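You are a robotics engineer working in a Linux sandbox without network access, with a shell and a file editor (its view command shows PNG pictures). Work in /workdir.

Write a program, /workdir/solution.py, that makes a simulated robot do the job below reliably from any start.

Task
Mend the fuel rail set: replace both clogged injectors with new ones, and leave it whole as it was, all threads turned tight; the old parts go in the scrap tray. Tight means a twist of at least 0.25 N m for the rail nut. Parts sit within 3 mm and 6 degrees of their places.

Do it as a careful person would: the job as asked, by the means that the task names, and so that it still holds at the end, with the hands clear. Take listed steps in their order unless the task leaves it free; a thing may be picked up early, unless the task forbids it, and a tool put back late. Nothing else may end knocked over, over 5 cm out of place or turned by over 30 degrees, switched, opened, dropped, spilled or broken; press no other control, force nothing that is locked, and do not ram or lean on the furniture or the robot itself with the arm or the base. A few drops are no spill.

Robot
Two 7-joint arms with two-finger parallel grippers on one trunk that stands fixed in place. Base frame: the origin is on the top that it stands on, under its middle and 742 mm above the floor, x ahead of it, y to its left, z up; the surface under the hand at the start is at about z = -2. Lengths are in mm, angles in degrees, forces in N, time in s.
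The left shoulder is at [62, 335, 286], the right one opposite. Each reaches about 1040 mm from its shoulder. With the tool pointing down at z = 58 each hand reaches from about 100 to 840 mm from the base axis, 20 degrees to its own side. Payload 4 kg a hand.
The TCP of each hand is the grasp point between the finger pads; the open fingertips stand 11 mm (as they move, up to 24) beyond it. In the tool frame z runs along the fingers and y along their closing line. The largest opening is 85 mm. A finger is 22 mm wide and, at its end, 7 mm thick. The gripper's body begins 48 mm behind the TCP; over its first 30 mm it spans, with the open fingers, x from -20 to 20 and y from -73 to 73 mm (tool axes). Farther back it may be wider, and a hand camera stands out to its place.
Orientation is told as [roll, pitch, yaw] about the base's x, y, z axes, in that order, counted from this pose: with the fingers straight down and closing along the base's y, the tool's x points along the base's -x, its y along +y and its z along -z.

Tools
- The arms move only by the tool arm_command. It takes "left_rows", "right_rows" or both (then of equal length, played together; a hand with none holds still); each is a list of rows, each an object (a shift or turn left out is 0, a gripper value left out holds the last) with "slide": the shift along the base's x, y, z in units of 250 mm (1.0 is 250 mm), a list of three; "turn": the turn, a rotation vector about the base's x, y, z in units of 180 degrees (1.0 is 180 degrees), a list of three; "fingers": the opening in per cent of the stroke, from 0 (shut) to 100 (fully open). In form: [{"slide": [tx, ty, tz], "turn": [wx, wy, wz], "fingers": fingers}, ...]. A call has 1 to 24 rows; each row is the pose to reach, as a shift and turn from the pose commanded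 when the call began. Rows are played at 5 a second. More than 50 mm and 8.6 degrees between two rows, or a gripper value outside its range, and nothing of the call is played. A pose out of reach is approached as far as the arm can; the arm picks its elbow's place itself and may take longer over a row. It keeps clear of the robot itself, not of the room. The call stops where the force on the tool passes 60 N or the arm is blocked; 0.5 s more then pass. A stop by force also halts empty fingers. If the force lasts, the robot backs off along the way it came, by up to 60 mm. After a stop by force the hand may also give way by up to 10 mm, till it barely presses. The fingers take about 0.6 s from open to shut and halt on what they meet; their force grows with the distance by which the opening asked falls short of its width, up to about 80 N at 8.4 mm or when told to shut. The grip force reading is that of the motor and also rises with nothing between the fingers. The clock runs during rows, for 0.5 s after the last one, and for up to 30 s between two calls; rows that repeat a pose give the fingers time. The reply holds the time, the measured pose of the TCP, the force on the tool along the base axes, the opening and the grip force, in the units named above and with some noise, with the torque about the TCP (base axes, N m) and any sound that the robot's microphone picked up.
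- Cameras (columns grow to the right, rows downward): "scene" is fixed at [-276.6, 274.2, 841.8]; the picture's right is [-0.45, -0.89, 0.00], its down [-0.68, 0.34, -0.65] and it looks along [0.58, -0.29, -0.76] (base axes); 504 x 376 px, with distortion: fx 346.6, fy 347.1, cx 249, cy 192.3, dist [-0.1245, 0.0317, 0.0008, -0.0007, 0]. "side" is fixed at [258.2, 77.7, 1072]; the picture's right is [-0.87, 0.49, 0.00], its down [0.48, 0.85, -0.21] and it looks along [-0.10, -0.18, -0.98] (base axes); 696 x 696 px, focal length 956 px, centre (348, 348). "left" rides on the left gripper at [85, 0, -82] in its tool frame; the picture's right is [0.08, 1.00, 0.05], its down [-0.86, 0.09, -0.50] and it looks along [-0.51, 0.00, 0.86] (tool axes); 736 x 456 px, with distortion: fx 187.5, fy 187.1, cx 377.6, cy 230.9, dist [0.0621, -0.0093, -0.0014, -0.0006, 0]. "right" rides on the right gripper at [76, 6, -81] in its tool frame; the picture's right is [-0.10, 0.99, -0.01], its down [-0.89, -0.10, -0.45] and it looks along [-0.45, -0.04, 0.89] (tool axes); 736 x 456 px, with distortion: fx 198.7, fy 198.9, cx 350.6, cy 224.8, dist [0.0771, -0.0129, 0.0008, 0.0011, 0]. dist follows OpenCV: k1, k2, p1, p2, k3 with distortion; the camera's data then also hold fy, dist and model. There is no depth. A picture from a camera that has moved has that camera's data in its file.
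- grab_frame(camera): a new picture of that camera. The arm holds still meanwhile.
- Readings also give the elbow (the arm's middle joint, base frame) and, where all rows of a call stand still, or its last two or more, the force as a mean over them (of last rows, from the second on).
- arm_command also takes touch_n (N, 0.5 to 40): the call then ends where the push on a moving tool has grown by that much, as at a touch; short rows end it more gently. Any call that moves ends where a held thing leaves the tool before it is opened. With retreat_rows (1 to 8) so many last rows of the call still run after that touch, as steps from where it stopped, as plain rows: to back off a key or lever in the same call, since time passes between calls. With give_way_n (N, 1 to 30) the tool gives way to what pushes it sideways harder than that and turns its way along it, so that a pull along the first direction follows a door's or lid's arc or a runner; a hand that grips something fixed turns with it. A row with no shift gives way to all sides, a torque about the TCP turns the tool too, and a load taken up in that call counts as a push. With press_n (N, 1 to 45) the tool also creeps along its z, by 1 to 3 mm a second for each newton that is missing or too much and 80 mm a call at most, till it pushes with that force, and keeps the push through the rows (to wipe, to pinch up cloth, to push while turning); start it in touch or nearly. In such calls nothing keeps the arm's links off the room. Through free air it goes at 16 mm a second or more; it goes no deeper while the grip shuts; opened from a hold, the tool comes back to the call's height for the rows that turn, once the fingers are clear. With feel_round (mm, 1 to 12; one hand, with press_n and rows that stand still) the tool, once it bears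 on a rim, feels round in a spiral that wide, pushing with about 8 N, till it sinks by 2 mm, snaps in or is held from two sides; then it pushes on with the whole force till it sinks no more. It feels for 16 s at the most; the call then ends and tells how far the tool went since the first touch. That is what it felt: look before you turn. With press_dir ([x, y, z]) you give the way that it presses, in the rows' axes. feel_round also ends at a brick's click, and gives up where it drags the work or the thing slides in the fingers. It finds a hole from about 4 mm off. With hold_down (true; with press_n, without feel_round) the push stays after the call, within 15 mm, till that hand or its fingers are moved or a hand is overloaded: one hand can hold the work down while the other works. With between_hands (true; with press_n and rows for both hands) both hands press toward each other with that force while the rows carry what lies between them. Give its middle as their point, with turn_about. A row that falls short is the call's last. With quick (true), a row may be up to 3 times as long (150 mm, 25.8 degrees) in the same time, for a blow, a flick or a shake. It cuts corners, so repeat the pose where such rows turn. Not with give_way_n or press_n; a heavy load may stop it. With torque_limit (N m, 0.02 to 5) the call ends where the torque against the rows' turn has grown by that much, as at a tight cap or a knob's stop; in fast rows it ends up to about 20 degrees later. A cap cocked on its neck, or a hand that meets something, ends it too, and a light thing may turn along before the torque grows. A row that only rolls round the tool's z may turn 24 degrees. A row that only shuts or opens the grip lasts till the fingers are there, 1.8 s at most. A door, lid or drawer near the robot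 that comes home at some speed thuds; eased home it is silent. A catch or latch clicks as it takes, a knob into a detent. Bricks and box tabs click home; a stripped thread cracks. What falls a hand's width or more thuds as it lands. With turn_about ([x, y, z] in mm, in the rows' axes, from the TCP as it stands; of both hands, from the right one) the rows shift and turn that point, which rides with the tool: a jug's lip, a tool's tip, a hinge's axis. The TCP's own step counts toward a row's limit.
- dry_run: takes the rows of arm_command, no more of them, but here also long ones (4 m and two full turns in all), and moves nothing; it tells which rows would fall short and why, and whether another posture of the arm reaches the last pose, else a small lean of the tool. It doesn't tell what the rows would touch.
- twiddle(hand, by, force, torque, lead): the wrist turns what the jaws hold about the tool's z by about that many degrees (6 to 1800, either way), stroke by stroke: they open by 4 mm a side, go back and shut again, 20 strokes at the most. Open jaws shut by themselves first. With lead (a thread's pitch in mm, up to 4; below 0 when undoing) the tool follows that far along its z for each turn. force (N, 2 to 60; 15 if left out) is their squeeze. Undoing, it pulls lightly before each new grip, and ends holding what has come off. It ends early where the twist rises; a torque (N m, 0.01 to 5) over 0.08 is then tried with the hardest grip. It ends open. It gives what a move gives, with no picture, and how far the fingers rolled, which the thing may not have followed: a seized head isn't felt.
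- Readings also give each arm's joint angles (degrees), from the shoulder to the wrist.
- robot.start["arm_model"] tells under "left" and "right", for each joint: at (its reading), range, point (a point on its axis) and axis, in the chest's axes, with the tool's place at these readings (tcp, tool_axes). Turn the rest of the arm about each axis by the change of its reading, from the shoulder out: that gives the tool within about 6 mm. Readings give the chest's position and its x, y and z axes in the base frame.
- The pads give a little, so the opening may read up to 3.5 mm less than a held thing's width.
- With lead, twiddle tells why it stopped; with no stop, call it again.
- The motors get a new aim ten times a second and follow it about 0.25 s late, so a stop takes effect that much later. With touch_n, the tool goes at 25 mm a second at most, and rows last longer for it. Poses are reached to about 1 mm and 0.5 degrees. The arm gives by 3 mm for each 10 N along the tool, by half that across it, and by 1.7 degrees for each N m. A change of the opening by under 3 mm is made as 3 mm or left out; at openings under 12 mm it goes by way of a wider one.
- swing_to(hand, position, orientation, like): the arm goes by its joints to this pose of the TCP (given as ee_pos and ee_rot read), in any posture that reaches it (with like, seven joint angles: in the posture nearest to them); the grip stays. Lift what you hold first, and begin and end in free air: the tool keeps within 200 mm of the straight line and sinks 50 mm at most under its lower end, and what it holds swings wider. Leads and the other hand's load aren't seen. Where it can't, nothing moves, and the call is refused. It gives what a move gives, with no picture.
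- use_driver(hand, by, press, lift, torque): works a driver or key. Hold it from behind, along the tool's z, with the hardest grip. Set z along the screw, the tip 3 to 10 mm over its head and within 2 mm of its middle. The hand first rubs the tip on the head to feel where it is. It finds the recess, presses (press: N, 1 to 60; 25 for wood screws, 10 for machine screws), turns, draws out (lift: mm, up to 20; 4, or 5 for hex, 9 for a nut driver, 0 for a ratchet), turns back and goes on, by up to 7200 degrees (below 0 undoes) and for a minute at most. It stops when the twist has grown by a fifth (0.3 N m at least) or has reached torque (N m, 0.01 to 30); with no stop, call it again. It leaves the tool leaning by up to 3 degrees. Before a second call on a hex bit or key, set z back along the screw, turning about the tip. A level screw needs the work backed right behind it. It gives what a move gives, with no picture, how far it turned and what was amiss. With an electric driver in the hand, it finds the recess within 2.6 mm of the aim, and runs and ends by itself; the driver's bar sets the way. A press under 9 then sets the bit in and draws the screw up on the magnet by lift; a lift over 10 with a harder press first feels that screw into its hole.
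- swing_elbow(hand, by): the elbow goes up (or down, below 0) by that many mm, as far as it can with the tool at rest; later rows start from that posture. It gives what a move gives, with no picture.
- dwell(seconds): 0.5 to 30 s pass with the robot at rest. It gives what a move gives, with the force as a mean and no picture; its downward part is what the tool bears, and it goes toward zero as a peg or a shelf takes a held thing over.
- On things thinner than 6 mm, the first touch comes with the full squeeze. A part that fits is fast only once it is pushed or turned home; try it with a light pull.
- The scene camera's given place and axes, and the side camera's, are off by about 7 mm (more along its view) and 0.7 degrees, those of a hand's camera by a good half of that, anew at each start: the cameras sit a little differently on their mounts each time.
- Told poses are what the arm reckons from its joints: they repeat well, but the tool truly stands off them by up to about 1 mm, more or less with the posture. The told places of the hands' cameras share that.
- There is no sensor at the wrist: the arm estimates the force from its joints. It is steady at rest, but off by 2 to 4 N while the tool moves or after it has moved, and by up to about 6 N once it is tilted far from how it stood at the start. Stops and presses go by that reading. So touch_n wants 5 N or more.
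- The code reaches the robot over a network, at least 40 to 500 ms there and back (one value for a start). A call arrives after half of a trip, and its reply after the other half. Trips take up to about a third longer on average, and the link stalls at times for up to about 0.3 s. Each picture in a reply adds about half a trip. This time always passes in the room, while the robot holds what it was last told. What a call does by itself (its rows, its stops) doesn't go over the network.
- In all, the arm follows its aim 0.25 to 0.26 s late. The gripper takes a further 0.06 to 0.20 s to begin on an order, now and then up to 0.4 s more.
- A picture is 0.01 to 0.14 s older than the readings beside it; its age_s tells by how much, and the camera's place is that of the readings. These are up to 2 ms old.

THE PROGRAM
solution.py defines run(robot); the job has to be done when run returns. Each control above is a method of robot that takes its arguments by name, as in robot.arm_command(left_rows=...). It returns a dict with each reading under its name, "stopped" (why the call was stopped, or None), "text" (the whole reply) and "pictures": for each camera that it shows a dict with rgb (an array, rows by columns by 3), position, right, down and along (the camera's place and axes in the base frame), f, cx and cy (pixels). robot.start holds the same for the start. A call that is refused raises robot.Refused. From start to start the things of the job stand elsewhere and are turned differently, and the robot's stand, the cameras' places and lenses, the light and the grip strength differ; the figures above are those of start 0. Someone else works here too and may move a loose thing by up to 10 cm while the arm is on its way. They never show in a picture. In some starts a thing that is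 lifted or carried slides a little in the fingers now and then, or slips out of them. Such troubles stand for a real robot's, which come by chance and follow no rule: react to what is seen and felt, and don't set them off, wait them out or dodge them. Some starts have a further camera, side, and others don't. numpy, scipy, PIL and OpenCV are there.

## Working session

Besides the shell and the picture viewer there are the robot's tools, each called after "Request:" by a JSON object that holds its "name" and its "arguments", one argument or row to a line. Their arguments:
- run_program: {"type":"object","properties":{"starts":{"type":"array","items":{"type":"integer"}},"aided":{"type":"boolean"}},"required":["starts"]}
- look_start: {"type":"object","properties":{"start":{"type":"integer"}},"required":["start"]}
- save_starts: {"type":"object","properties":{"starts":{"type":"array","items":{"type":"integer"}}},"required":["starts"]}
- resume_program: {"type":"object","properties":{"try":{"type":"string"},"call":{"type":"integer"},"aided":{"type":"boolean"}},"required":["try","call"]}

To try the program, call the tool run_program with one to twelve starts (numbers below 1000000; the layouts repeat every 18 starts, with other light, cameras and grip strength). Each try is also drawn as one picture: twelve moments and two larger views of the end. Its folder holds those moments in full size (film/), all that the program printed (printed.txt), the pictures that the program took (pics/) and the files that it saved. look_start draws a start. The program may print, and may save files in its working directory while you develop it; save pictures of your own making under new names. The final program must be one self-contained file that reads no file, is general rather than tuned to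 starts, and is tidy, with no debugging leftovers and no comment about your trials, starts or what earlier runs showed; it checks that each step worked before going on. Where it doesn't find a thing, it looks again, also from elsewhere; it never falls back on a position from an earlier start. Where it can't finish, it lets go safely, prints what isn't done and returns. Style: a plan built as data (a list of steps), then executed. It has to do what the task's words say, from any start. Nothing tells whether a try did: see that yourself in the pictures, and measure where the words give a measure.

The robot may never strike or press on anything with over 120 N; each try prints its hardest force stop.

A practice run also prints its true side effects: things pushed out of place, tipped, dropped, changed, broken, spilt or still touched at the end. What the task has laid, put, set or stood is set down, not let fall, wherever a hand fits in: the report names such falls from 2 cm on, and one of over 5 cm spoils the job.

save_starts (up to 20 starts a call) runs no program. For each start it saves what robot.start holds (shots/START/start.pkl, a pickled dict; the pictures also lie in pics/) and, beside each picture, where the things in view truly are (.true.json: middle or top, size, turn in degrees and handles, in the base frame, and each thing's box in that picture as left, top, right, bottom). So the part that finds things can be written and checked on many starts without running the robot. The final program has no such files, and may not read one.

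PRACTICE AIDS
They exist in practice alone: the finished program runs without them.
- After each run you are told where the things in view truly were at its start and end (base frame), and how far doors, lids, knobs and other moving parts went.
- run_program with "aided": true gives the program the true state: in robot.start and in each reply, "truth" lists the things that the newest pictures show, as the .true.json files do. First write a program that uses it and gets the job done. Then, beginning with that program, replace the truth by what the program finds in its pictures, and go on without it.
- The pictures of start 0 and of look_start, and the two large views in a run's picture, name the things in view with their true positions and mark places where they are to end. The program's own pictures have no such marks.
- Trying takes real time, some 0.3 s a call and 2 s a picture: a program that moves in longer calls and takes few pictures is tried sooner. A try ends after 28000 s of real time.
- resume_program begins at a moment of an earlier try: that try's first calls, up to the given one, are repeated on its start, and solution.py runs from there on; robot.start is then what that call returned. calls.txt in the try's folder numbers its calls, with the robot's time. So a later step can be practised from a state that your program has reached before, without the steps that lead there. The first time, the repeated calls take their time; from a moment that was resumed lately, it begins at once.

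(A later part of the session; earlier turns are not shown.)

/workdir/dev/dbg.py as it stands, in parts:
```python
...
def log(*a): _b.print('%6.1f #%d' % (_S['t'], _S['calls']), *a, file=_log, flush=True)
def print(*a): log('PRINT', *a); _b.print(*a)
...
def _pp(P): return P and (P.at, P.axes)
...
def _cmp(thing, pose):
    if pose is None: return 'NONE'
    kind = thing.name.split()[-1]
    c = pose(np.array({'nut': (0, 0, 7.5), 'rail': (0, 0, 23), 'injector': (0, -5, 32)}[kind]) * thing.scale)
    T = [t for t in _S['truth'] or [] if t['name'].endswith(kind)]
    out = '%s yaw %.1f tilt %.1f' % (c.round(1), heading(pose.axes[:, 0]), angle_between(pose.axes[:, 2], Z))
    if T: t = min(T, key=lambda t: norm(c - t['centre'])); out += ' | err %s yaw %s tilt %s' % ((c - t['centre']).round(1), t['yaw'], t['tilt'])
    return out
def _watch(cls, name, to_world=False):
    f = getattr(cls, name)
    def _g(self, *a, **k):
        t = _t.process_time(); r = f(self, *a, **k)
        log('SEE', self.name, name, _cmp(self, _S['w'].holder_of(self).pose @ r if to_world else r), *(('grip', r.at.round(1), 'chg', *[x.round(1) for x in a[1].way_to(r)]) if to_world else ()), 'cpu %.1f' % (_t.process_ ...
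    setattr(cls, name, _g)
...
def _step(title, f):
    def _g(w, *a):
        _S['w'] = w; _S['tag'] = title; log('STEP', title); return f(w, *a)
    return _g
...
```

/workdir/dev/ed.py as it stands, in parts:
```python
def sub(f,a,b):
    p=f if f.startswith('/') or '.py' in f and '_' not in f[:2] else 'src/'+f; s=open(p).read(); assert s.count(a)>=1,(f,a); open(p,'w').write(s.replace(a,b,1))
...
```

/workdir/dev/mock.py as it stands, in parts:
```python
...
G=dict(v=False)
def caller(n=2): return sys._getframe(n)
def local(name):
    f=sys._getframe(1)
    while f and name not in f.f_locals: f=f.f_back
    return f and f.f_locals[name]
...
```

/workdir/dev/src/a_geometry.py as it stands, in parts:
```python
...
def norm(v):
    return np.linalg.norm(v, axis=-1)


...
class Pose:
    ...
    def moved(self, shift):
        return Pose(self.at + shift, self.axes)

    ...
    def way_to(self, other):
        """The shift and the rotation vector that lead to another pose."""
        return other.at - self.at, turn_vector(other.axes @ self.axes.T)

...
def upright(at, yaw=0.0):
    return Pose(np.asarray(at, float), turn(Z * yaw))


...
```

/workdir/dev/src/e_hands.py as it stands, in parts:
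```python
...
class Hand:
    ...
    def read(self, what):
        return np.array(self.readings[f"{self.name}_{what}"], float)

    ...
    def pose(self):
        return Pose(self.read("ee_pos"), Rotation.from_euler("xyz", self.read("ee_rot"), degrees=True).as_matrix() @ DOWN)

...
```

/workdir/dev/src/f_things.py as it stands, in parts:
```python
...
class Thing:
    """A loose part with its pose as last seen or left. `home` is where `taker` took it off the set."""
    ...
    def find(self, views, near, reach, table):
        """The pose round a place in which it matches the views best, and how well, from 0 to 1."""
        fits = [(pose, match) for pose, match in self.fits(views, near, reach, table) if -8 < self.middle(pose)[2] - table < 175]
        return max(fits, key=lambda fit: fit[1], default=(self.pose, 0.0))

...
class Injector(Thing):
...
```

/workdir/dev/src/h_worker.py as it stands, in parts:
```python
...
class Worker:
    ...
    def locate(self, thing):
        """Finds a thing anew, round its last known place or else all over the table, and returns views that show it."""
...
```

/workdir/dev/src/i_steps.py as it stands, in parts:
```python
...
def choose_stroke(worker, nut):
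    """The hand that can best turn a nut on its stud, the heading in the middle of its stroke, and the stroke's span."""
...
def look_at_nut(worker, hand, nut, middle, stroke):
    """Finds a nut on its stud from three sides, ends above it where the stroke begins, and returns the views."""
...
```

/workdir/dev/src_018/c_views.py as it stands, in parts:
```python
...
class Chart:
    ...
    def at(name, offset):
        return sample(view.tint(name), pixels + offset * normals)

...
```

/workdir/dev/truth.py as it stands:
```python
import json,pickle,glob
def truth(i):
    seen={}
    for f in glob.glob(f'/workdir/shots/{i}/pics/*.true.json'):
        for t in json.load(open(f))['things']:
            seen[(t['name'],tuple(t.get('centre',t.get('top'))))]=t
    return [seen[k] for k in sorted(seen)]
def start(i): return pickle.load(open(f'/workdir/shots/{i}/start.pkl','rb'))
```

```bash
cd /workdir/dev; cat src/i_steps.py
```

```text
# ---------------------------------------------------------------- the steps

PITCH, STROKE, TIGHT = 1.25, 260, 0.45
PUSH_LIMIT = 50.0
FAR_TRAY = 14.0


def ring_offsets(*radii):
    return [(0, 0, 0)] + [turn(Z * way) @ (radius, 0, 0) for radius in radii for way in (0, 180, 60, 240, 120, 300)]


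def find_everything(worker):
    views = worker.first_views + worker.survey(SURVEY)
    try:
        worker.bench = Bench(views)
    except Trouble:
        worker.bench = Bench(views + worker.survey(WIDER_SURVEY))


def choose_stroke(worker, nut):
    """The hand that can best turn a nut on its stud, the heading in the middle of its stroke, and the stroke's span."""
    options = []
    for hand, (span, middle) in itertools.product(worker.hands, ((STROKE, 0), (170, -45), (170, 0), (170, 45))):
        middle += heading(nut.pose.at - hand.shoulder)
        poses = [nut.top_grasp(middle + span * share, upright(nut.pose.at)).tool for share in np.linspace(-0.5, 0.5, 14)]
        cost = (STROKE - span) / 40 + hand.reach_to(nut.pose.at) / 300
        options.append((cost, hand, poses, nut.top_width + PLAY, middle, span))
    hand, _, _, middle, span = worker.choose(options, [nut, worker.bench.rail], ample=6)
    return hand, middle, span


def look_at_nut(worker, hand, nut, middle, stroke):
    """Finds a nut on its stud from three sides, ends above it where the stroke begins, and returns the views."""
    worker.go(hand, from_above(nut.pose.at + 55 * Z, middle), OPEN)
    views = [worker.look(hand)]
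    for angle in (stroke / 2, -stroke):
        hand.roll(angle)
        hand.move(hand.aim)
        views.append(worker.look(hand))
    pose, match = nut.find(views, nut.middle(), 0, worker.bench.table)
    if match < GOOD_MATCH - 0.1 or pose.axes[2, 2] < 0.7:
        raise Trouble("the nut is not seen on its stud")
    nut.pose = pose
    return views


def grip_nut(worker, hand, nut):
    grasp = nut.top_grasp(heading(hand.aim.axes[:, 0]))
    hand.set_gap(grasp.width + PLAY)
    worker.close_on(hand, nut, grasp)


def regrip_nut(hand, angle):
    """Lets go of a nut, rolls the hand and grips it again."""
    width = hand.gap
    hand.set_gap(width + PLAY)
    hand.roll(angle)
    hand.set_gap(0)
    if abs(hand.gap - width) > 3.5:
        raise Trouble("the nut is no longer between the fingers")


def unscrew(worker, number):
    bench, nut = worker.bench, worker.bench.nuts[number]
    hand, middle, span = choose_stroke(worker, nut)
    views, covers = look_at_nut(worker, hand, nut, middle, span), [part for each in bench.nuts for part in each.parts()]
    x = align(views, lambda x: rail_outlines(bench.rail.pose.nudged((0, x[0], x[1], 0, 0, x[2])), bench.scale, covers)[:1],
              (2, 3, 0.5))[0]
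    bench.studs[number] = np.array([*nut.pose.at[:2], bench.spot(0, NUT_HEIGHT).at[2] + x[1]])
    grip_nut(worker, hand, nut)
    grip = nut.top_grasp(0, upright(ORIGIN)).tool.inverse()
    for _ in range(0, 12 * 360, span):
        before = hand.pose @ grip
        if hand.roll(span, span / 360 * PITCH):
            raise Trouble("the nut does not turn")
        nut.pose = hand.pose @ grip
        if nut.pose.at[2] > bench.studs[number][2] + 4 and not hand.is_held_down():
            break
        regrip_nut(hand, -span)
    else:
        raise Trouble("the nut does not come off")
    hand.feel(-8 * Z)
    nut.pose = hand.pose @ grip
    nut.home = nut.pose.moved((before.at - nut.pose.at) * (0.5, 0.5, 0))
    worker.lift(hand, nut, Grasp(hand.pose, hand.gap), 25)


def put_aside(worker, thing):
    worker.park(worker.fetch(thing), [thing.taker])


def take_off_nut(worker, number):
    nut = worker.bench.nuts[number]
    if nut.mounted:
        unscrew(worker, number)
    put_aside(worker, nut)


def reach_for(worker, thing, cost_of):
    """Brings a hand above a thing on the set, ready to pull it off; an arm pulls best close in. Returns the hand and the grasp."""
    options = [(cost_of(hand) + max(0, hand.reach_to(thing.pose.at) - 430) / 12, hand, [grasp.tool], grasp.width + PLAY, grasp)
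               for hand in worker.hands for grasp in thing.grasps(worker.bench.table)]
    hand, _, gap, grasp = worker.choose(options, [thing])
    worker.go(hand, grasp.tool.backed(45), gap)
    return hand, grasp


def take_off_rail(worker):
    bench, rail = worker.bench, worker.bench.rail
    if rail.mounted:
        bench.fit_to_studs()
        hand, grasp = reach_for(worker, rail, lambda hand: hand.reach_to(bench.tray.at) / 1000)
        worker.close_on(hand, rail, grasp)
        worker.lift(hand, rail, grasp)
    put_aside(worker, rail)


def tray_places(bench, injector, grip, offsets):
    """Pairs of a cost and a tool pose that lays an injector in the tray; the flatter, the better."""
    places = []
    for tilt, way, roll in itertools.product((62, 52, 40, 25, 0), range(0, 360, 30), range(0, 360, 45)):
        ahead, across = turn(Z * way) @ bench.tray.axes[:, 0], turn(Z * way) @ bench.tray.axes[:, 1]
        tool = from_above(ORIGIN, heading(ahead) + roll).turned(across * -tilt)
        middle, lowest = injector.middle(tool @ grip), np.vstack(injector.parts(tool @ grip))[:, 2].min()
        cost = (middle[2] - lowest) / 6 + tilt / 100 + 0.5 * abs(tool.axes[2, 1])
        tool = tool.moved(bench.tray.at - middle * (1, 1, 0) + (5 - lowest) * Z)
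        places += [(cost + (aside == 0), tool.moved(aside * across)) for aside in offsets]
    return places


def tray_cost(bench, hand, injector, grip):
    return min([FAR_TRAY] + [cost + strain(hand.side, tool) for cost, tool in tray_places(bench, injector, grip, (0,))])


def pull_injector(worker, injector):
    grip = injector.top_grasp(0, upright(ORIGIN)).tool.inverse()
    costs = {hand: tray_cost(worker.bench, hand, injector, grip) + FAR_TRAY * (hand is injector.taker) for hand in worker.hands}
    hand, grasp = reach_for(worker, injector, costs.get)
    if Injector(injector.pose, injector.scale).overlap([hand.look()]) > 0.3:
        raise Trouble("the injector that was taken for clogged looks good")
    worker.close_on(hand, injector, grasp)
    worker.lift(hand, injector, grasp)


def look_at_tray(worker, hand):
    """Finds the tray anew, and returns the view that shows it."""
    bench = worker.bench
    for distances in ((150, 190), FAR_LOOKS[1:]):
        views = worker.look_at(bench.tray.at, distances, [hand], count=1)
        found = find_tray(views, bench.table)
        if found and abs(found[1] - bench.tray_size).max() < 10:
            bench.tray = found[0]
            return views
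    raise Trouble("the scrap tray is not in view")


def scrap_injector(worker, number):
    bench = worker.bench
    injector = bench.seated[bench.clogged_seats[number]]
    if injector.mounted:
        pull_injector(worker, injector)
    if injector.lost:
        worker.locate(injector)
        if bench.is_in_tray(injector):
            return
    hand = worker.holder_of(injector) or worker.pick_up(injector, lambda hand, *_: hand.reach_to(bench.tray.at) / 200)
    if tray_cost(bench, hand, injector, hand.grip) >= FAR_TRAY:
        worker.park(hand, worker.hands)
        hand = worker.pick_up(injector, lambda other, *_: FAR_TRAY * (other is hand))
    look_at_tray(worker, hand)
    tool = worker.choose([(cost, hand, [tool, tool.moved(40 * Z), tool.backed(35)], hand.gap + PLAY)
                          for cost, tool in tray_places(bench, injector, hand.grip, (-24, 24, 0))], least=4, ample=12)[1][0]
    worker.go(hand, tool.moved(60 * Z))
    hand.move(tool.moved(20 * Z))
    if hand.feel(-22 * Z) and not hand.is_at(tool, 12):
        raise Trouble("the injector did not come down in the tray")
    worker.let_go(hand)
    others = [part for other in bench.seated if other is not injector for part in other.parts()]
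    pose, match = injector.find([view.without(others) for view in look_at_tray(worker, hand)], injector.middle(), 50, bench.table)
    if match > FAINT_MATCH:
        injector.pose = pose
    if not bench.is_in_tray(injector):
        injector.lost = True
        raise Trouble("the injector does not lie in the tray")


def snap_in(worker, hand):
    """Presses the held injector home in its seat and lets go of it."""
    hand.snapped = False
    worker.lower_home(hand, 19, 6, ring_offsets(2.2, 4.2), 15)
    hand.press(PUSH_LIMIT)
    if not hand.snapped:
        raise Trouble("the injector does not snap into its seat")
    injector = hand.leave()
    injector.pose, injector.mounted = injector.home, True
    worker.let_go(hand)


def look_at_seat(worker, injector):
    """Finds a seated injector's pose from straight above, where its connector stands out."""
    middle, options = injector.middle(), []
    for hand, facing, height in itertools.product(worker.hands, range(0, 360, 20), (120, 150, 190)):
        tool = from_above(ORIGIN, facing)
        tool = tool.moved(middle + height * Z - tool(hand.mount.at))
        shift, vector = hand.aim.way_to(tool)
        options.append((height / 60 + norm(shift) / 300 + norm(vector) / 300, hand, [tool], OPEN))
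    hand, (tool,), _ = worker.choose(options, least=10, ample=25)
    worker.go(hand, tool, OPEN)
    views = [hand.look()]
    pose = max((injector.home.turned(Z * yaw) for yaw in range(0, 360, 10)), key=lambda pose: injector.overlap(views, pose))
    x = align(views, lambda x: injector.outlines(pose.nudged((x[0], x[1], 0, 0, 0, x[2])))[:1], (3, 3, 15))[0]
    if injector.overlap(views, pose.nudged((x[0], x[1], 0, 0, 0, x[2]))) < 0.5:
        raise Trouble("the new injector is not seen in its seat")
    injector.pose = pose.turned(Z * x[2])


def fit_new_injector(worker, number):
    """Puts a new injector in, and again as long as its connector does not point like the others."""
    bench = worker.bench
    injector = bench.spares[number]
    injector.home = bench.seated[bench.clogged_seats[number]].home
    for slack in (2.5, 3.0, 4.0, 5.0):
        if not injector.mounted:
            snap_in(worker, worker.fetch(injector))
        look_at_seat(worker, injector)
        if abs(injector.pose.way_to(injector.home)[1][2]) < slack:
            return
        hand, grasp = reach_for(worker, injector, lambda hand: norm(hand.aim.at - injector.pose.at) / 300)
        worker.close_on(hand, injector, grasp)
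        worker.lift(hand, injector, grasp, 18)
    raise Trouble("the injector's connector does not point the right way")


def put_back_rail(worker):
    rail = worker.bench.rail
    if not rail.mounted:
        hand = worker.fetch(rail)
        worker.lower_home(hand, 22, 6, ring_offsets(1.6) + [(0, 0, 0.6), (0, 0, -0.6)] + ring_offsets(3.2), 15)
        hand.snapped = False
        hand.press(20)
        if not hand.is_at(hand.tool_for_load(rail.home), 4.5):
            raise Trouble("the rail is not down on its posts")
        rail.mounted = True
        worker.let_go(hand)


def start_nut(worker, nut):
    """Sets a nut on its stud and turns it until the thread holds it."""
    hand = worker.fetch(nut)
    worker.lower_home(hand, 10, 2, ring_offsets(1.6, 3.0))
    nut.mounted = True
    hand.leave()
    hand.roll(-120, -PITCH / 3, torque_limit=0.35)
    worker.let_go(hand)


def screw_on_nut(worker, number):
    nut = worker.bench.nuts[number]
    if not nut.mounted:
        start_nut(worker, nut)
    hand, middle, span = choose_stroke(worker, nut)
    look_at_nut(worker, hand, nut, middle, -span)
    grip_nut(worker, hand, nut)
    grip = hand.pose.inverse() @ nut.pose
    for _ in range(0, 9 * 360, span):
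        if hand.roll(-span, -span / 360 * PITCH, torque_limit=0.35):
            break
        regrip_nut(hand, span)
    else:
        nut.mounted = False
        raise Trouble("the nut does not take its thread")
    nut.pose = hand.pose @ grip
    hand.set_gap(hand.gap + PLAY)
    hand.roll(wrap(middle - heading(hand.aim.axes[:, 0])))
    hand.note(hand.robot.twiddle(hand=hand.name, by=200, force=40, torque=TIGHT, lead=PITCH))
    if "torque asked" not in str(hand.readings["stopped"]):
        raise Trouble("the nut does not get tight")
    worker.let_go(hand)
    look_at_nut(worker, hand, nut, middle, span)
    if nut.pose.at[2] > nut.home.at[2] - 3:
        raise Trouble("the nut is not down on the rail")


def clear_hands(worker):
    """Sets down whatever is still held and brings both hands to rest."""
    for hand in sorted(worker.hands, key=lambda hand: bool(hand.held)):
        if hand.held:
            worker.park(hand, [hand])
        worker.send_to_rest(hand)


PLAN = [("find the set, the tray and the new injectors", find_everything),
        ("take off the first rail nut", take_off_nut, 0),
        ("take off the second rail nut", take_off_nut, 1),
        ("take off the rail", take_off_rail),
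        ("scrap the first clogged injector", scrap_injector, 0),
        ("scrap the second clogged injector", scrap_injector, 1),
        ("fit the first new injector", fit_new_injector, 0),
        ("fit the second new injector", fit_new_injector, 1),
        ("put the rail back", put_back_rail),
        ("screw the first rail nut on tight", screw_on_nut, 0),
        ("screw the second rail nut on tight", screw_on_nut, 1),
        ("bring the hands clear", clear_hands)]
ATTEMPTS = 5


def carry_out(worker, title, step, *arguments):
    """Tries a step until it has worked, and tells whether it has. Each step takes up from the state that it finds."""
    worker.tried.clear()
    for _ in range(ATTEMPTS):
        try:
            step(worker, *arguments)
            return True
        except worker.troubles as trouble:
            print(f"Trouble in the step '{title}': {trouble}.")
            with contextlib.suppress(*worker.troubles):
                worker.draw_back()
    return False


def run(robot):
    worker = Worker(robot)
    for number, step in enumerate(PLAN):
        if not carry_out(worker, *step):
            carry_out(worker, *PLAN[-1])
            print("Not done: " + "; ".join(title for title, *_ in PLAN[number:-1] or [step]) + ".")
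            return
    print("The fuel rail set is mended.")
```

```bash
cd /workdir/dev; cat dbg.py; echo ------; cat mock.py; echo -----; cat mock_extra.py; echo ----; cat mall.sh mk.sh lg.sh ed.py; echo ----; cat lib.py
```

```text
# ---- dev instrumentation
import builtins as _b, pickle as _p, time as _t, sys as _s
np.set_printoptions(precision=2, suppress=True, linewidth=220)
_log = open('log.txt', 'w'); _S = dict(t=0, n=0, calls=0, truth=None)
def log(*a): _b.print('%6.1f #%d' % (_S['t'], _S['calls']), *a, file=_log, flush=True)
def print(*a): log('PRINT', *a); _b.print(*a)
def _who(k=2):
    f = _s._getframe(k); names = []
    while f and len(names) < 3:
        if not f.f_code.co_name.startswith(('_', '<')) and f.f_code.co_name not in ('command',): names.append(f.f_code.co_name)
        f = f.f_back
    return '<'.join(names)
class _Spy:
    def __init__(s, r): s.r = r; s.start = r.start; s.Refused = r.Refused; _S['truth'] = r.start.get('truth')
    def __getattr__(s, n):
        def _f(**k):
            r = getattr(s.r, n)(**k); _S['calls'] += 1; _S['t'] = r.get('t', _S['t'])
            if n == 'grab_frame': _S['truth'] = r.get('truth'); return r
            if n == 'dry_run':
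                if 'every row' not in r['text']: log('   dry', _who(), r['text'][:200].replace('\n', ' | '))
                return r
            for h in ('left', 'right'):
                if h + '_rows' in k or k.get('hand') == h:
                    extra = [l[:110] for l in r['text'].split('\n') if not l.startswith(('left_', 'right_', 'chest', 't:', 'left joints', 'right joints'))]
                    log('  ', h[0].upper(), _who(), np.array(r[h + '_ee_pos']), np.array(r[h + '_ee_rot']), 'g', r[h + '_finger_gap'], 'F', np.round(r[h + '_contact_force']).astype(int), 'q', np.round(r[h + '_joint angles']).astype(int), *extra)
            return r
        return _f
_view = Hand.view
def _pp(P): return P and (P.at, P.axes)
def _saving_view(self, picture):
    v = _view(self, picture); _S['n'] += 1; w = _S.get('w')
    d = dict(picture); d['rgb'] = cv2.imencode('.png', np.asarray(picture['rgb']))[1]
    _p.dump(dict(pic=d, hand=self.name, gap=self.gap, mount=_pp(self.mount), corr=_pp(self.correction), who=_who(), tag=_S.get('tag'), truth=_S['truth'], call=_S['calls'],
                 held={h.name: (h.held.name, _pp(h.grip)) for h in (w.hands if w else []) if h.held}, bench=w and w.bench and (_pp(w.bench.frame), w.bench.scale, [(t.name, _pp(t.pose)) for t in w.bench.things]),
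                 readings={k: x for k, x in self.readings.items() if k.startswith(('left_', 'right_'))}), open('v%03d.pkl' % _S['n'], 'wb'))
    log('   view', _S['n'], self.name, _who())
    return v
Hand.view = _saving_view
def _cmp(thing, pose):
    if pose is None: return 'NONE'
    kind = thing.name.split()[-1]
    c = pose(np.array({'nut': (0, 0, 7.5), 'rail': (0, 0, 23), 'injector': (0, -5, 32)}[kind]) * thing.scale)
    T = [t for t in _S['truth'] or [] if t['name'].endswith(kind)]
    out = '%s yaw %.1f tilt %.1f' % (c.round(1), heading(pose.axes[:, 0]), angle_between(pose.axes[:, 2], Z))
    if T: t = min(T, key=lambda t: norm(c - t['centre'])); out += ' | err %s yaw %s tilt %s' % ((c - t['centre']).round(1), t['yaw'], t['tilt'])
    return out
def _watch(cls, name, to_world=False):
    f = getattr(cls, name)
    def _g(self, *a, **k):
        t = _t.process_time(); r = f(self, *a, **k)
        log('SEE', self.name, name, _cmp(self, _S['w'].holder_of(self).pose @ r if to_world else r), *(('grip', r.at.round(1), 'chg', *[x.round(1) for x in a[1].way_to(r)]) if to_world else ()), 'cpu %.1f' % (_t.process_time() - t)); return r
    setattr(cls, name, _g)
for _c in Thing.__subclasses__(): _watch(_c, 'find'); _watch(_c, 'refit'); _watch(_c, 'fit_in_hand', True)
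def _step(title, f):
    def _g(w, *a):
        _S['w'] = w; _S['tag'] = title; log('STEP', title); return f(w, *a)
    return _g
_las = look_at_seat
def look_at_seat(w, inj):
    _las(w, inj); log('SEE seat', _cmp(inj, inj.pose), 'home yaw %.1f' % heading(inj.home.axes[:, 0]))
_run = run
def run(robot):
    PLAN[:] = [(t, _step(t, f), *a) for t, f, *a in PLAN]
    try: _run(_Spy(robot))
    except Exception:
        import traceback; log('CRASH', traceback.format_exc()); _b.print('CRASH', traceback.format_exc()[-400:])
------
"""kinematic dry run of the plan: planner + python errors only"""
import glob,sys,time
for _f in sorted(glob.glob('/workdir/dev/src/[a-y]*.py')): exec(compile(open(_f).read(),_f,'exec'))
from truth import truth,start
np.set_printoptions(precision=1,suppress=True,linewidth=200)
G=dict(v=False)
def caller(n=2): return sys._getframe(n)
def local(name):
    f=sys._getframe(1)
    while f and name not in f.f_locals: f=f.f_back
    return f and f.f_locals[name]
class R:
    class Refused(Exception): pass
    def __init__(s,i):
        s.start=start(i%18); s.r={k:v for k,v in s.start.items() if k!='pictures'}; s.t=0; s.notes=[]
        s.p={n:Pose(np.array(s.r[n+'_ee_pos']),Rotation.from_euler('xyz',s.r[n+'_ee_rot'],degrees=True).as_matrix()@DOWN) for n in ('left','right')}
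    def put(s,n,p):
        sd=1 if n=='left' else -1; s.p[n]=p
        s.r.update({n+'_ee_pos':p.at,n+'_ee_rot':Rotation.from_matrix(p.axes@DOWN).as_euler('xyz',degrees=True),n+'_joint angles':joints_for(sd,p),n+'_elbow':elbow_for(sd,p),'stopped':None,'text':'heard: snap'}); return dict(s.r)
    def arm_command(s,**k):
        for n in ('left','right'):
            if n+'_rows' in k:
                rows=k[n+'_rows']; assert 1<=len(rows)<=24,len(rows); s.t+=len(rows)/5+.8; p0=last=s.p[n]
                for r in rows:
                    p=p0.moved(np.multiply(r.get('slide',ORIGIN),250)).turned(np.multiply(r.get('turn',ORIGIN),180)); a,b=last.way_to(p); last=p
                    assert norm(a)<=50 and (norm(b)<=8.6 or norm(b)<=24 and norm(np.cross(b,p.axes[:,2]))<.5),(a,b)
                    if 'fingers' in r: s.r[n+'_finger_gap']=r['fingers']*.85 or local('width'); s.t+=.6
                return s.put(n,p)
    def dry_run(s,**k): return dict(text='every row is in reach')
    def swing_to(s,hand,position,orientation,like):
        s.t+=10; s.notes.append('SWING(%s)'%local('title')); return s.put(hand,Pose(np.array(position),Rotation.from_euler('xyz',orientation,degrees=True).as_matrix()@DOWN))
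    def swing_elbow(s,**k): s.notes.append('ELBOW'); return dict(s.r)
    def twiddle(s,**k): s.t+=12; return dict(s.r,stopped='torque asked')
class FV:
    def __init__(s,h): s.camera=h.pose@h.mount
    def without(s,p): return s
    def seen_from(s,p): return s
Hand.view=lambda s,p:FV(s); Hand.look=lambda s:FV(s); true_camera_shift=lambda v:ORIGIN
def feel(s,v,*a,**k):
    c=caller().f_code.co_name; L=caller().f_locals
    d={'park':18,'lower_home':L.get('above'),'take_off_nut':0,'unscrew':0}.get(c)
    s.shift(v if d is None else unit(v)*d,3); return d is not None
Hand.feel=feel; Hand.push=property(lambda s:G.get('push',0)); Hand.is_held_down=lambda s:caller().f_code.co_name not in('take_off_nut','unscrew')
_shift=Hand.shift
def shift(s,v,*a,**k):
    c=caller().f_code.co_name
    if c=='press': G['push']=30*(v[2]<0); s.snapped=True; return False
    return _shift(s,v,*a,**k)
Hand.shift=shift
_roll=Hand.roll
def roll(s,*a,**k): _roll(s,*a,**k); return 'torque_limit' in k and caller().f_code.co_name=='tighten_nut' and local('_')>1900
Hand.roll=roll
for c in (Nut,Rail,Injector): c.find=lambda s,*a:upright(s.home.at if s.mounted and s.home else s.pose.at).moved(-8*Z*(local('title').startswith('screw'))) if isinstance(s,Nut) else s.pose; c.refit=lambda s,*a:s.pose
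Thing.fit_in_hand=lambda s,v,g:g; align=lambda v,sh,sp,*a:(sh(np.zeros(len(sp))),(np.zeros(len(sp)),np.ones(3)))[1]; injector_overlap=lambda *a:float(caller().f_code.co_name=='look_at_seat')
def binit(s,views):
    i=G['i']; rng=np.random.default_rng(i); T=truth(i%18); g=lambda n:[t for t in T if t['name']==n]
    r=g('fuel rail')[0]; s.scale=sc=r['size'][0]/339; s.frame=upright([*r['centre'][:2],r['centre'][2]-123*sc],r['yaw']); z=s.table
    s.rail=Rail(s.spot(0,RAIL_HEIGHT),sc); s.nuts=[Nut(s.spot(x,NUT_HEIGHT),sc) for x in STUDS]; s.studs=[n.pose.at for n in s.nuts]; s.seated=[Injector(s.spot(x,SEAT_HEIGHT),sc) for x in SEATS]
    l=min(g('leaflet'),key=lambda t:t['centre'][0]); s.leaflet=(upright([*l['centre'][:2],z],l['yaw'])@upright(-l['size'][1]/2*Y))(LEAFLET*(l['size'][0]/2+35,1,1))
    s.clogged_seats=sorted(int(np.argmin([norm(x.middle()-t['centre']) for x in s.seated])) for t in g('clogged injector'))
    if len(s.clogged_seats)<2 or i>=18: s.clogged_seats=sorted(rng.choice(4,2,False))
    t=g('scrap tray')[0]; s.tray=upright([*t['centre'][:2],z],t['yaw']); s.tray_size=np.array(t['size'])/(2,2,1); s.holder=s.spot(-rng.uniform(250,290),0)
    def lying(c):
        A=turn(Z*rng.uniform(0,360))@turn(Y*90)@turn(Z*rng.choice((10,170))); return Pose(np.array([*c[:2],z+9.9*sc])-A[:,2]*32*sc,A)
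    s.spares=[]; s.things=[s.rail,*s.nuts,*s.seated]
    for t in [t for t in g('port injector') if t['centre'][2]<55]:
        S=Solid(s.parts([])+STAND_PARTS)
        while True:
            c=t['centre'] if i<18 else s.frame((rng.uniform(-375,86),rng.uniform(-176,164),0))
            P=max([lying(c) for _ in range(12 if i<18 else 1)],key=lambda P:min(3,S.clearance(np.vstack(P.place(INJECTOR,sc)))))
            if i<18 or S.clearance(np.vstack(P.place(INJECTOR,sc)))>2: break
        if i<18 and t['tilt']<20: P=upright([*t['centre'][:2],z],t['yaw'])
        s.spares.append(Injector(P,sc,False)); s.things.append(s.spares[-1])
    s.chart=Chart((60,700),(-480,480),z,5); s.bare=(abs(s.frame.local(s.chart.points)[...,:2])<(520,380)).all(2)
Bench.__init__=binit
_ch=cheapest
def cheapest(options,room_of,*a):
    b=_ch(options,room_of,*a); c=[o[0] for o in options if o[1] is b][0]; f=caller(); f=f.f_back if f.f_code.co_name=='choose' else f
    G['log'].append('%s %s c%.1f r%.0f %s'%(f.f_code.co_name,b[0].name[0] if isinstance(b[0],Hand) else '',c,room_of(b),b[-1].hold if isinstance(b[-1],Grasp) else ''))
    if G['v']: print('     ',G['log'][-1],(b[1][0] if isinstance(b[0],Hand) else b[0]).at,round(angle_between((b[1][0] if isinstance(b[0],Hand) else b[0]).axes[:,2],-Z)))
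    if isinstance(b[-1],Grasp) and b[-1].hold!='top' and f.f_locals.get('keep'): G['r'].notes.append('%s:%s r%.0f'%(b[0].name[0],b[-1].hold,room_of(b)))
    return b
exec(open('/workdir/dev/mock_extra.py').read())
if __name__=='__main__':
    G['v']=len(sys.argv)==2
    for i in map(int,sys.argv[1:]):
        r=R(i); G.update(i=i,log=[],r=r); t=time.time(); print(i,end=' ',flush=True); run(r); print('      sim %.0f cpu %.0f'%(r.t,time.time()-t),*r.notes,flush=True)
-----

_se=Hand.search
def search(s,*a):
    t=time.time(); r=_se(s,*a); G['r'].notes.append('S%s/%.0fs'%(r and len(r),time.time()-t)); return r
Hand.search=search
----
a=${1:-0}; n=${2:-18}; export OMP_NUM_THREADS=1 OPENBLAS_NUM_THREADS=1
(python3 mock.py $(seq $a $((a+n/2-1))) > /tmp/m1 2>&1 &  python3 mock.py $(seq $((a+n/2)) $((a+n-1))) > /tmp/m2 2>&1; wait); cat /tmp/m1 /tmp/m2 | grep -v "^Trouble\|^Not done" | sed -z 's/The fuel rail set is mended.\n */ok /g' | cut -c1-200
#!/bin/bash
# mk.sh [experiment.py] : builds solution.py with instrumentation
cd /workdir/dev; (for f in src/[a-z]*.py; do cat $f; echo; echo; done; cat dbg.py $@) > ../solution.py; python3 -c "compile(open('/workdir/solution.py').read(),'s','exec')"; date
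#!/bin/bash
# lg.sh run from to : compact log lines between call numbers
awk -v a=$2 -v b=$3 '{n=substr($2,2)+0} n>=a && n<=b' /workdir/runs/$1/log.txt | sed 's/  */ /g; s/\[ /[/g; s/ \]/]/g; s/cpu.*//; s/stopped: //; s/^ *[0-9.]* //' | ( [ -z "$Q" ] && sed 's/ q \[[^]]*\]//' || cat ) | cut -c1-${W:-170}
def sub(f,a,b):
    p=f if f.startswith('/') or '.py' in f and '_' not in f[:2] else 'src/'+f; s=open(p).read(); assert s.count(a)>=1,(f,a); open(p,'w').write(s.replace(a,b,1))
def cut(f,a,b,new):
    """replace from the start of a up to (not including) b"""
    p='src/'+f; s=open(p).read(); i=s.index(a); j=s.index(b,i+1) if b else len(s); open(p,'w').write(s[:i]+new+s[j:])
----
import glob as _g
for _f in sorted(_g.glob('/workdir/dev/src/[a-y]*.py')): exec(compile(open(_f).read(),_f,'exec'))
np.set_printoptions(precision=2,suppress=True,linewidth=200)
from mont import mont
def vzoom(view, at, size=80, px=400, up=(0,0,1), parts=(), covers=(), hulls=(), pts=(), gain=1.0, img=None):
    at=np.asarray(at,float); eye=view.camera.at; v=at-eye; D=norm(v); v=v/D
    r=unit(np.cross(v,up)); d=np.cross(v,r); g=(np.arange(px)-px/2+.5)/px*size
    uv=view.project(at+g[None,:,None]*r+g[:,None,None]*d).astype(np.float32)
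    src=np.clip(view.rgb[...,::-1]*gain,0,255).astype(np.uint8) if img is None else img
    im=cv2.remap(src,uv[...,0],uv[...,1],cv2.INTER_CUBIC)
    def pp(P):
        c=(np.asarray(P,float)-eye)@np.array([r,d,v]).T; return c[:,:2]/np.maximum(c[:,2:],1)*D/size*px+px/2-.5
    if len(parts):
        w,n=outline(view,parts,covers)
        for p in pp(w@np.vstack(parts)): cv2.circle(im,tuple((p*16).astype(int)),12,(0,0,255),-1,cv2.LINE_AA,4)
    for h in hulls: cv2.polylines(im,[cv2.convexHull((pp(h)*16).astype(np.int32))],True,(0,255,255),1,cv2.LINE_AA,4)
    if len(pts):
        for p in pp(pts): cv2.circle(im,tuple((p*16).astype(int)),24,(255,0,255),-1,cv2.LINE_AA,4)
    return im
def fixed(p): return View(p,camera_of(p))
import pickle
def loadview(f, corr=None):
    d=pickle.load(open(f,'rb')); p=dict(d['pic']); p['rgb']=cv2.imdecode(p['rgb'],1)
    v=View(p,camera_of(p)@(corr or Pose(*d['corr']))); v.mount=Pose(*d['mount']); v.tool=camera_of(p)@v.mount.inverse(); v=v.without([v.tool(x) for x in gripper_parts(d['gap'])])
    v.d=d; v.pic=p; v.tag=d['tag']; v.hand=d['hand']; v.gap=d['gap']; v.file=f
    return v
def views(run): return [loadview(f) for f in sorted(_g.glob(f'/workdir/runs/{run}/v*.pkl'))]
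def rtruth(run): return pickle.load(open(f'/workdir/runs/{run}/truth.pkl','rb'))
def vortho(v,z=0,x=(-150,750),y=(-800,800),mm=3,img=None):
    P=np.stack(np.broadcast_arrays(np.arange(x[1],x[0],-mm)[:,None],np.arange(y[1],y[0],-mm)[None],z),-1).astype(float); uv=v.project(P).astype(np.float32)
    src=np.clip(v.rgb[...,::-1]*v.clear[...,None],0,255).astype(np.uint8) if img is None else img
    return cv2.remap(src,uv[...,0],uv[...,1],cv2.INTER_LINEAR)
def bgr(v): return np.clip(v.rgb[...,::-1],0,255).astype(np.uint8)
SURV=['015_start2']+['016_start%d'%i for i in (0,3,7,9,13,16)]

def armparts(v):
    out=[]
    for n in ('left','right'):
        h=Hand.__new__(Hand); h.name=n; h.side=1 if n=='left' else -1; h.readings=v.d['readings']; h.held=None
        out+=h.parts() if n!=v.hand else h.arm_parts()
    return out
def survey(r,tags=('start','rest','inner','front')): return [v.without(armparts(v)+STAND_PARTS) for v in views(r) if v.tag in tags]
def tfix(r):
    T=rtruth(r); N=sorted([np.array(t['centre']) for t in T if t['name']=='rail nut'],key=lambda p:-p[1]); s=norm((N[1]-N[0])[:2])/316
    rail=[t for t in T if t['name']=='fuel rail'][0]
    return upright([*((N[0]+N[1])/2)[:2],rail['centre'][2]-123*s],heading(N[1]-N[0])),s
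def seatedparts(F,s): return [p for x in SEATS for p in (F@upright(np.array([x,0,SEAT_HEIGHT])*s)).place(INJECTOR_BODY,s)]
def flat(v,P,a,b,ra,rb,s,k=8,step=5,gain=1.3):
    A=np.arange(ra[0]*k,ra[1]*k)/k; B=np.arange(rb[1]*k,rb[0]*k,-1)/k
    uv=v.project(P(s*(A[None,:,None]*np.array(a)+B[:,None,None]*np.array(b)))).astype(np.float32)
    im=cv2.remap(np.clip(v.rgb[...,::-1]*gain,0,255).astype(np.uint8),uv[...,0],uv[...,1],cv2.INTER_CUBIC); g=im.copy()
    for i,x in enumerate(A):
        if x%step==0: cv2.line(g,(i,0),(i,len(B)),(0,255,255),1)
    for i,x in enumerate(B):
        if x%step==0: cv2.line(g,(0,i),(len(A),i),(0,255,255),1)
    im=cv2.addWeighted(im,.85,g,.15,0)
    for i,x in enumerate(A):
        if x%(2*step)==0: cv2.putText(im,str(int(x)),(i+1,10),0,.35,(0,0,255))
    for i,x in enumerate(B):
        if x%(2*step)==0: cv2.putText(im,str(int(x)),(1,i-1),0,.35,(0,0,255))
    return im
def V(run,n): return loadview(f'/workdir/runs/{run}/v{n:03d}.pkl')
def meta(run): return [(int(f[-7:-4]),pickle.load(open(f,'rb'))) for f in sorted(_g.glob(f'/workdir/runs/{run}/v*.pkl'))]
def runs(p): return [f.split('/')[-1] for f in sorted(_g.glob(f'/workdir/runs/{p}_start*'))]
def sel(p,who='',tag=''): return [V(r,n) for r in runs(p) for n,d in meta(r) if who in d['who'] and tag in (d['tag'] or '')]
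def held(v): return v.tool@Pose(*v.d['held'][v.hand][1])
def scale(v): return v.d['bench'][1]
def frame(v): return Pose(*v.d['bench'][0])
def label(im,v,t=''): cv2.putText(im,v.file.split('/')[-2].replace('_start',' s')+' '+v.file[-7:-4]+' '+t,(3,13),0,.45,(0,255,255)); return im
def near(v,p,kind=''): return min((t for t in v.d['truth'] if 'centre' in t and kind in t['name']),key=lambda t:norm(p-t['centre']),default=None)
def show(ims,cols): mont(ims,'/workdir/v/a.jpg',cols); print('shown',len(ims))
```

```bash
cd /workdir/dev; cat > /tmp/p.py <<'E'
import sys; sys.path.insert(0,'.')
from ed import *
s=open('dbg.py').read()
i=s.index('def _watch('); j=s.index('def _step(')
s=s[:i]+'''def _watch(cls, name):
    f = getattr(cls, name)
    def _g(self, *a, **k):
        t = _t.process_time(); _S['deep'] = _S.get('deep', 0) + 1
        try: r = f(self, *a, **k)
        finally: _S['deep'] -= 1
        if _S['deep']: return r
        if name == 'fit_in_hand':
            h = _s._getframe(1).f_locals.get('taker') or _s._getframe(1).f_locals.get('self')
            log('SEE', self.name, name, _cmp(self, h.pose @ r), 'grip', r.at.round(1), 'chg', *[x.round(1) for x in a[1].way_to(r)], 'cpu %.1f' % (_t.process_time() - t))
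        else: log('SEE', self.name, name, 'match %.2f' % r[1], _cmp(self, r[0]), 'cpu %.1f' % (_t.process_time() - t))
        return r
    setattr(cls, name, _g)
for _c in Thing.__subclasses__(): _watch(_c, 'find'); _watch(_c, 'fit'); _watch(_c, 'fit_in_hand')
'''+s[j:]
s=s.replace("[(t.name, _pp(t.pose)) for t in w.bench.things]),","[(t.name, _pp(t.pose)) for t in w.bench.things]), lost=w and w.bench and [t.lost for t in w.bench.things],")
open('dbg.py','w').write(s)

s=open('mock.py').read()
s=s.replace("caller().f_code.co_name=='tighten_nut'","caller().f_code.co_name=='screw_on_nut'")
i=s.index('for c in (Nut,Rail,Injector): c.find'); j=s.index('def binit')
s=s[:i]+'''def find(s,*a):
    if isinstance(s,Nut) and s.mounted: return upright(s.home.at if s.home else s.pose.at).moved(-8*Z*(local('title').startswith('screw'))),1.
    return s.pose,1.
for c in (Nut,Rail,Injector): c.find=find; c.fit=lambda s,v,p:(p,1.)
Thing.fit_in_hand=lambda s,v,g:g; align=lambda v,sh,sp,*a:(sh(np.zeros(len(sp))),(np.zeros(len(sp)),np.ones(3)))[1]; Injector.overlap=lambda *a:float(caller().f_code.co_name in('look_at_seat','<lambda>'))
find_tray=lambda v,t:(G['b'].tray,G['b'].tray_size)
'''+s[j:]
s=s.replace("    i=G['i']; rng","    G['b']=s; i=G['i']; rng")
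s=s.replace("or local('width')","or local('width') or local('grasp').width")
open('mock.py','w').write(s)
sub('i_steps.py','''    hand, middle, span = choose_stroke(worker, nut)
    look_at_nut(worker, hand, nut, middle, -span)
''','''    hand, middle, span = choose_stroke(worker, nut)
    look_at_nut(worker, hand, nut, middle, -span)
''')
sub('i_steps.py','''    if match < GOOD_MATCH - 0.1 or pose.axes[2, 2] < 0.7:
        raise Trouble''','''    if match < GOOD_MATCH - 0.1 or pose.axes[2, 2] < 0.7:
        worker.locate(nut)
        nut.mounted = nut.home is None or norm(nut.pose.at - nut.home.at) < 15
        raise Trouble''')
E
python3 /tmp/p.py; export OMP_NUM_THREADS=1 OPENBLAS_NUM_THREADS=1; time python3 mock.py 0 2>&1 | tail -60
```

```text
0       choose_stroke l c1.1 r9  [208.9 124.3 149.5] 0
      park l c1.5 r37  [ 145.  -100.    24.7] 0
      choose_stroke r c1.1 r9  [ 261.1 -172.3  149.5] 0
      park r c1.1 r42  [ 470.  -300.    24.7] 0
      reach_for r c0.2 r18 top [235.  -24.  125.3] 0
      park r c3.8 r35  [ 470.  -400.    30.1] 0
      reach_for r c5.2 r41 top [241.  -57.8 118.3] 0
      look_at r c2.0 r54  [ 292.  -315.   147.8] 0
      scrap_injector r c5.6 r18  [ 312.7 -343.5   64.7] 40
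      look_at r c2.1 r55  [ 292.  -315.   147.8] 0
      reach_for r c5.2 r17 top [ 252.9 -125.3  118.3] 0
      look_at r c2.3 r55  [ 292.  -315.   187.8] 0
      scrap_injector r c5.8 r14  [ 280.  -348.1   64.7] 40
      look_at r c2.1 r55  [ 292.  -315.   147.8] 0
      look_at l c3.5 r50  [-39.7 207.6 161.3] 25
      look_at l c3.7 r55  [-39.7 207.6 161.3] 25
      choose r c2.8 r25 side [ 39.8 174.6  29.4] 27
      choose r c1.8 r25 side [ 39.8 174.6  29.4] 27
      meeting_poses  c0.0 r55  [180.8  62.8 315.5] 96
      lower_home l c0.5 r17  [241.  -57.8 147.3] 0
      look_at_seat l c2.3 r43  [321.3 -27.7 114.1] 0
      look_at l c1.7 r47  [273.1 151.1 127.2] 0
      look_at l c2.0 r47  [273.1 151.1 127.2] 0
      choose r c2.2 r4 side [289.6 146.3  29. ] 16
      choose r c1.2 r4 side [289.6 146.3  29. ] 16
      meeting_poses  c0.0 r55  [171.2   3.  350.9] 57
      lower_home l c0.5 r12  [ 252.9 -125.3  147.3] 0
      look_at_seat l c2.3 r40  [333.2 -95.3 114.1] 0
      look_at r c1.4 r41  [ 470.  -400.    97.8] 0
      look_at r c1.6 r41  [ 470.  -400.    97.8] 0
      choose r c0.0 r40 top [ 470.  -400.    34.1] 0
      choose r c-1.0 r40 top [ 470.  -400.    34.1] 0
      lower_home r c0.2 r16  [235.  -24.  157.3] 0
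      look_at l c1.8 r46  [ 145. -100.   84.] 0
      look_at l c2.2 r55  [ 145. -100.  129.] 0
      choose l c0.0 r37 top [ 145.  -100.    28.7] 0
      choose l c-1.0 r37 top [ 145.  -100.    28.7] 0
      lower_home l c0.0 r13  [208.9 124.3 174. ] 0
      choose_stroke l c1.1 r13  [208.9 124.3 154. ] 0
      look_at r c1.4 r45  [ 470. -300.   84.] 0
      look_at r c1.6 r55  [ 470. -300.   84.] 0
      choose r c0.0 r45 top [ 470.  -300.    28.7] 0
      choose r c-1.0 r45 top [ 470.  -300.    28.7] 0
      lower_home r c0.0 r13  [ 261.1 -172.3  174. ] 0
      choose_stroke r c1.1 r13  [ 261.1 -172.3  154. ] 0
The fuel rail set is mended.
      sim 935 cpu 19 S55/0s S39/5s r:side r25 r:side r4
real	0m19.778s
user	0m19.083s
sys	0m0.146s
```

```bash
cd /workdir/dev; time bash mall.sh; grep -h "^Trouble\|^Not done" /tmp/m1 /tmp/m2 | cut -c1-150 | sort | uniq -c
```

```text
0 ok sim 935 cpu 19 S55/0s S39/5s r:side r25 r:side r4
1 ok sim 955 cpu 15 l:side r14 S42/0s r:side r4 S32/0s
2 ok sim 893 cpu 14 ELBOW ELBOW ELBOW l:side r8 l:side r20 S30/0s S26/0s
3 ok sim 948 cpu 13 l:side r7 r:side r22
4 ok sim 948 cpu 15 r:side r22 r:side r5 S15/0s
5 ok sim 930 cpu 16 S36/0s r:side r31 l:side r9
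6 ok sim 930 cpu 15 S12/0s S16/0s S33/0s r:side r6 r:side r26 S14/0s
7 ok sim 1015 cpu 18 S30/0s r:awkward r13 l:side r18 S39/0s r:side r32 S43/0s
8 ok sim 907 cpu 14 r:side r3 r:side r32
9 Trouble in the step 'take off the rail': there is no pose with room enough.
      sim 272 cpu 3 ELBOW ELBOW ELBOW
10 ok sim 912 cpu 14 l:side r14 r:side r9
11 Trouble in the step 'scrap the first clogged injector': the injector does not lie in the tray.
      sim 932 cpu 23 S26/0s
12 ok sim 910 cpu 13 r:side r34 S35/0s r:side r25 S23/0s
13 ok sim 907 cpu 11 S25/0s S37/0s S32/0s r:side r11
14 Trouble in the step 'scrap the second clogged injector': the injector does not lie in the tray.
ok sim 1118 cpu 20 S36/0s S44/0s S35/0s r:side r1 r:side r6 S23/0s S30/0s
15 Trouble in the step 'scrap the second clogged injector': the injector does not lie in the tray.
      sim 617 cpu 15
16 Trouble in the step 'scrap the first clogged injector': the injector does not lie in the tray.
      sim 661 cpu 13 S29/0s
17 ok sim 951 cpu 14 S35/0s l:side r3 r:side r24
      1 Not done: scrap the first clogged injector; scrap the second clogged injector; fit the first new injector; fit the second new injector; put the rail b
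      2 Not done: scrap the second clogged injector; fit the first new injector; fit the second new injector; put the rail back; screw the first rail nut on t
      1 Not done: take off the rail; scrap the first clogged injector; scrap the second clogged injector; fit the first new injector; fit the second new injec
      5 Trouble in the step 'bring the hands clear': there is no pose with room enough.
      6 Trouble in the step 'scrap the first clogged injector': the injector does not lie in the tray.
     10 Trouble in the step 'scrap the second clogged injector': the injector does not lie in the tray.
      4 Trouble in the step 'take off the rail': there is no pose with room enough.
real	2m18.502s
user	4m10.133s
sys	0m0.565s
```

```bash
cd /workdir/dev; export OMP_NUM_THREADS=1 OPENBLAS_NUM_THREADS=1; python3 mock.py 9 2>&1 | head -12|cut -c1-150;  python3 mock.py 16 2>&1 | head -14 |cut -c1-150; python3 - <<'E'
from truth import truth
for i in (9,16):
    for t in truth(i):
        if 'centre' in t and t['name'] in('fuel rail','scrap tray','leaflet','spares holder'): print(i,t['name'],t['centre'],t['size'],t['yaw'])
E
```

```text
9       choose_stroke l c1.9 r9  [247.9 259.2 142.3] 0
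      park l c1.0 r49  [445.  400.   19.8] 0
      choose_stroke r c1.4 r9  [222.1 -35.2 142.3] 0
      park r c1.1 r35  [145.  150.   19.8] 0
      reach_for l c0.5 r18 top [235.  112.  118.6] 0
Trouble in the step 'take off the rail': there is no pose with room enough.
Trouble in the step 'take off the rail': there is no pose with room enough.
Trouble in the step 'take off the rail': there is no pose with room enough.
Trouble in the step 'take off the rail': there is no pose with room enough.
Trouble in the step 'take off the rail': there is no pose with room enough.
Trouble in the step 'bring the hands clear': there is no pose with room enough.
Trouble in the step 'bring the hands clear': there is no pose with room enough.
16       choose_stroke l c1.1 r9  [293.2 253.3 161.5] 0
      park l c1.0 r46  [470.  375.   22.7] 0
      choose_stroke r c1.3 r9  [240.8 -77.3 161.5] 0
      park r c1.4 r39  [170.  200.   22.7] 0
      reach_for l c0.6 r20 top [267.   88.  134.6] 0
      park l c5.6 r18  [ 345.  -250.    28.7] 0
      reach_for l c5.6 r25 top [284.9 201.  126.9] 0
      look_at l c2.5 r51  [ 214.  -214.   145.7] 0
      scrap_injector l c6.2 r13  [ 232.7 -183.2   67.4] 40
      look_at l c2.5 r53  [ 214.  -214.   145.7] 0
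Trouble in the step 'scrap the first clogged injector': the injector does not lie in the tray.
      look_at r c2.4 r55  [ 207.  -191.   217.7] 0
      look_at r c2.7 r55  [ 207.  -191.   217.7] 0
      look_at l c1.7 r47  [ 207.  -191.   108.4] 0
9 fuel rail [235.0, 112.0, 108.0] [317.0, 21.0, 43.0] -95.0
9 leaflet [496.0, 4.0, 129.0] [433.0, 199.0, 274.0] -106.0
9 scrap tray [192.0, -180.0, 11.0] [125.0, 125.0, 36.0] -89.0
16 fuel rail [267.0, 88.0, 126.0] [359.0, 23.0, 49.0] -99.0
16 leaflet [557.0, -7.0, 129.0] [420.0, 193.0, 266.0] -95.0
16 scrap tray [214.0, -214.0, 15.0] [138.0, 138.0, 37.0] -103.0
```

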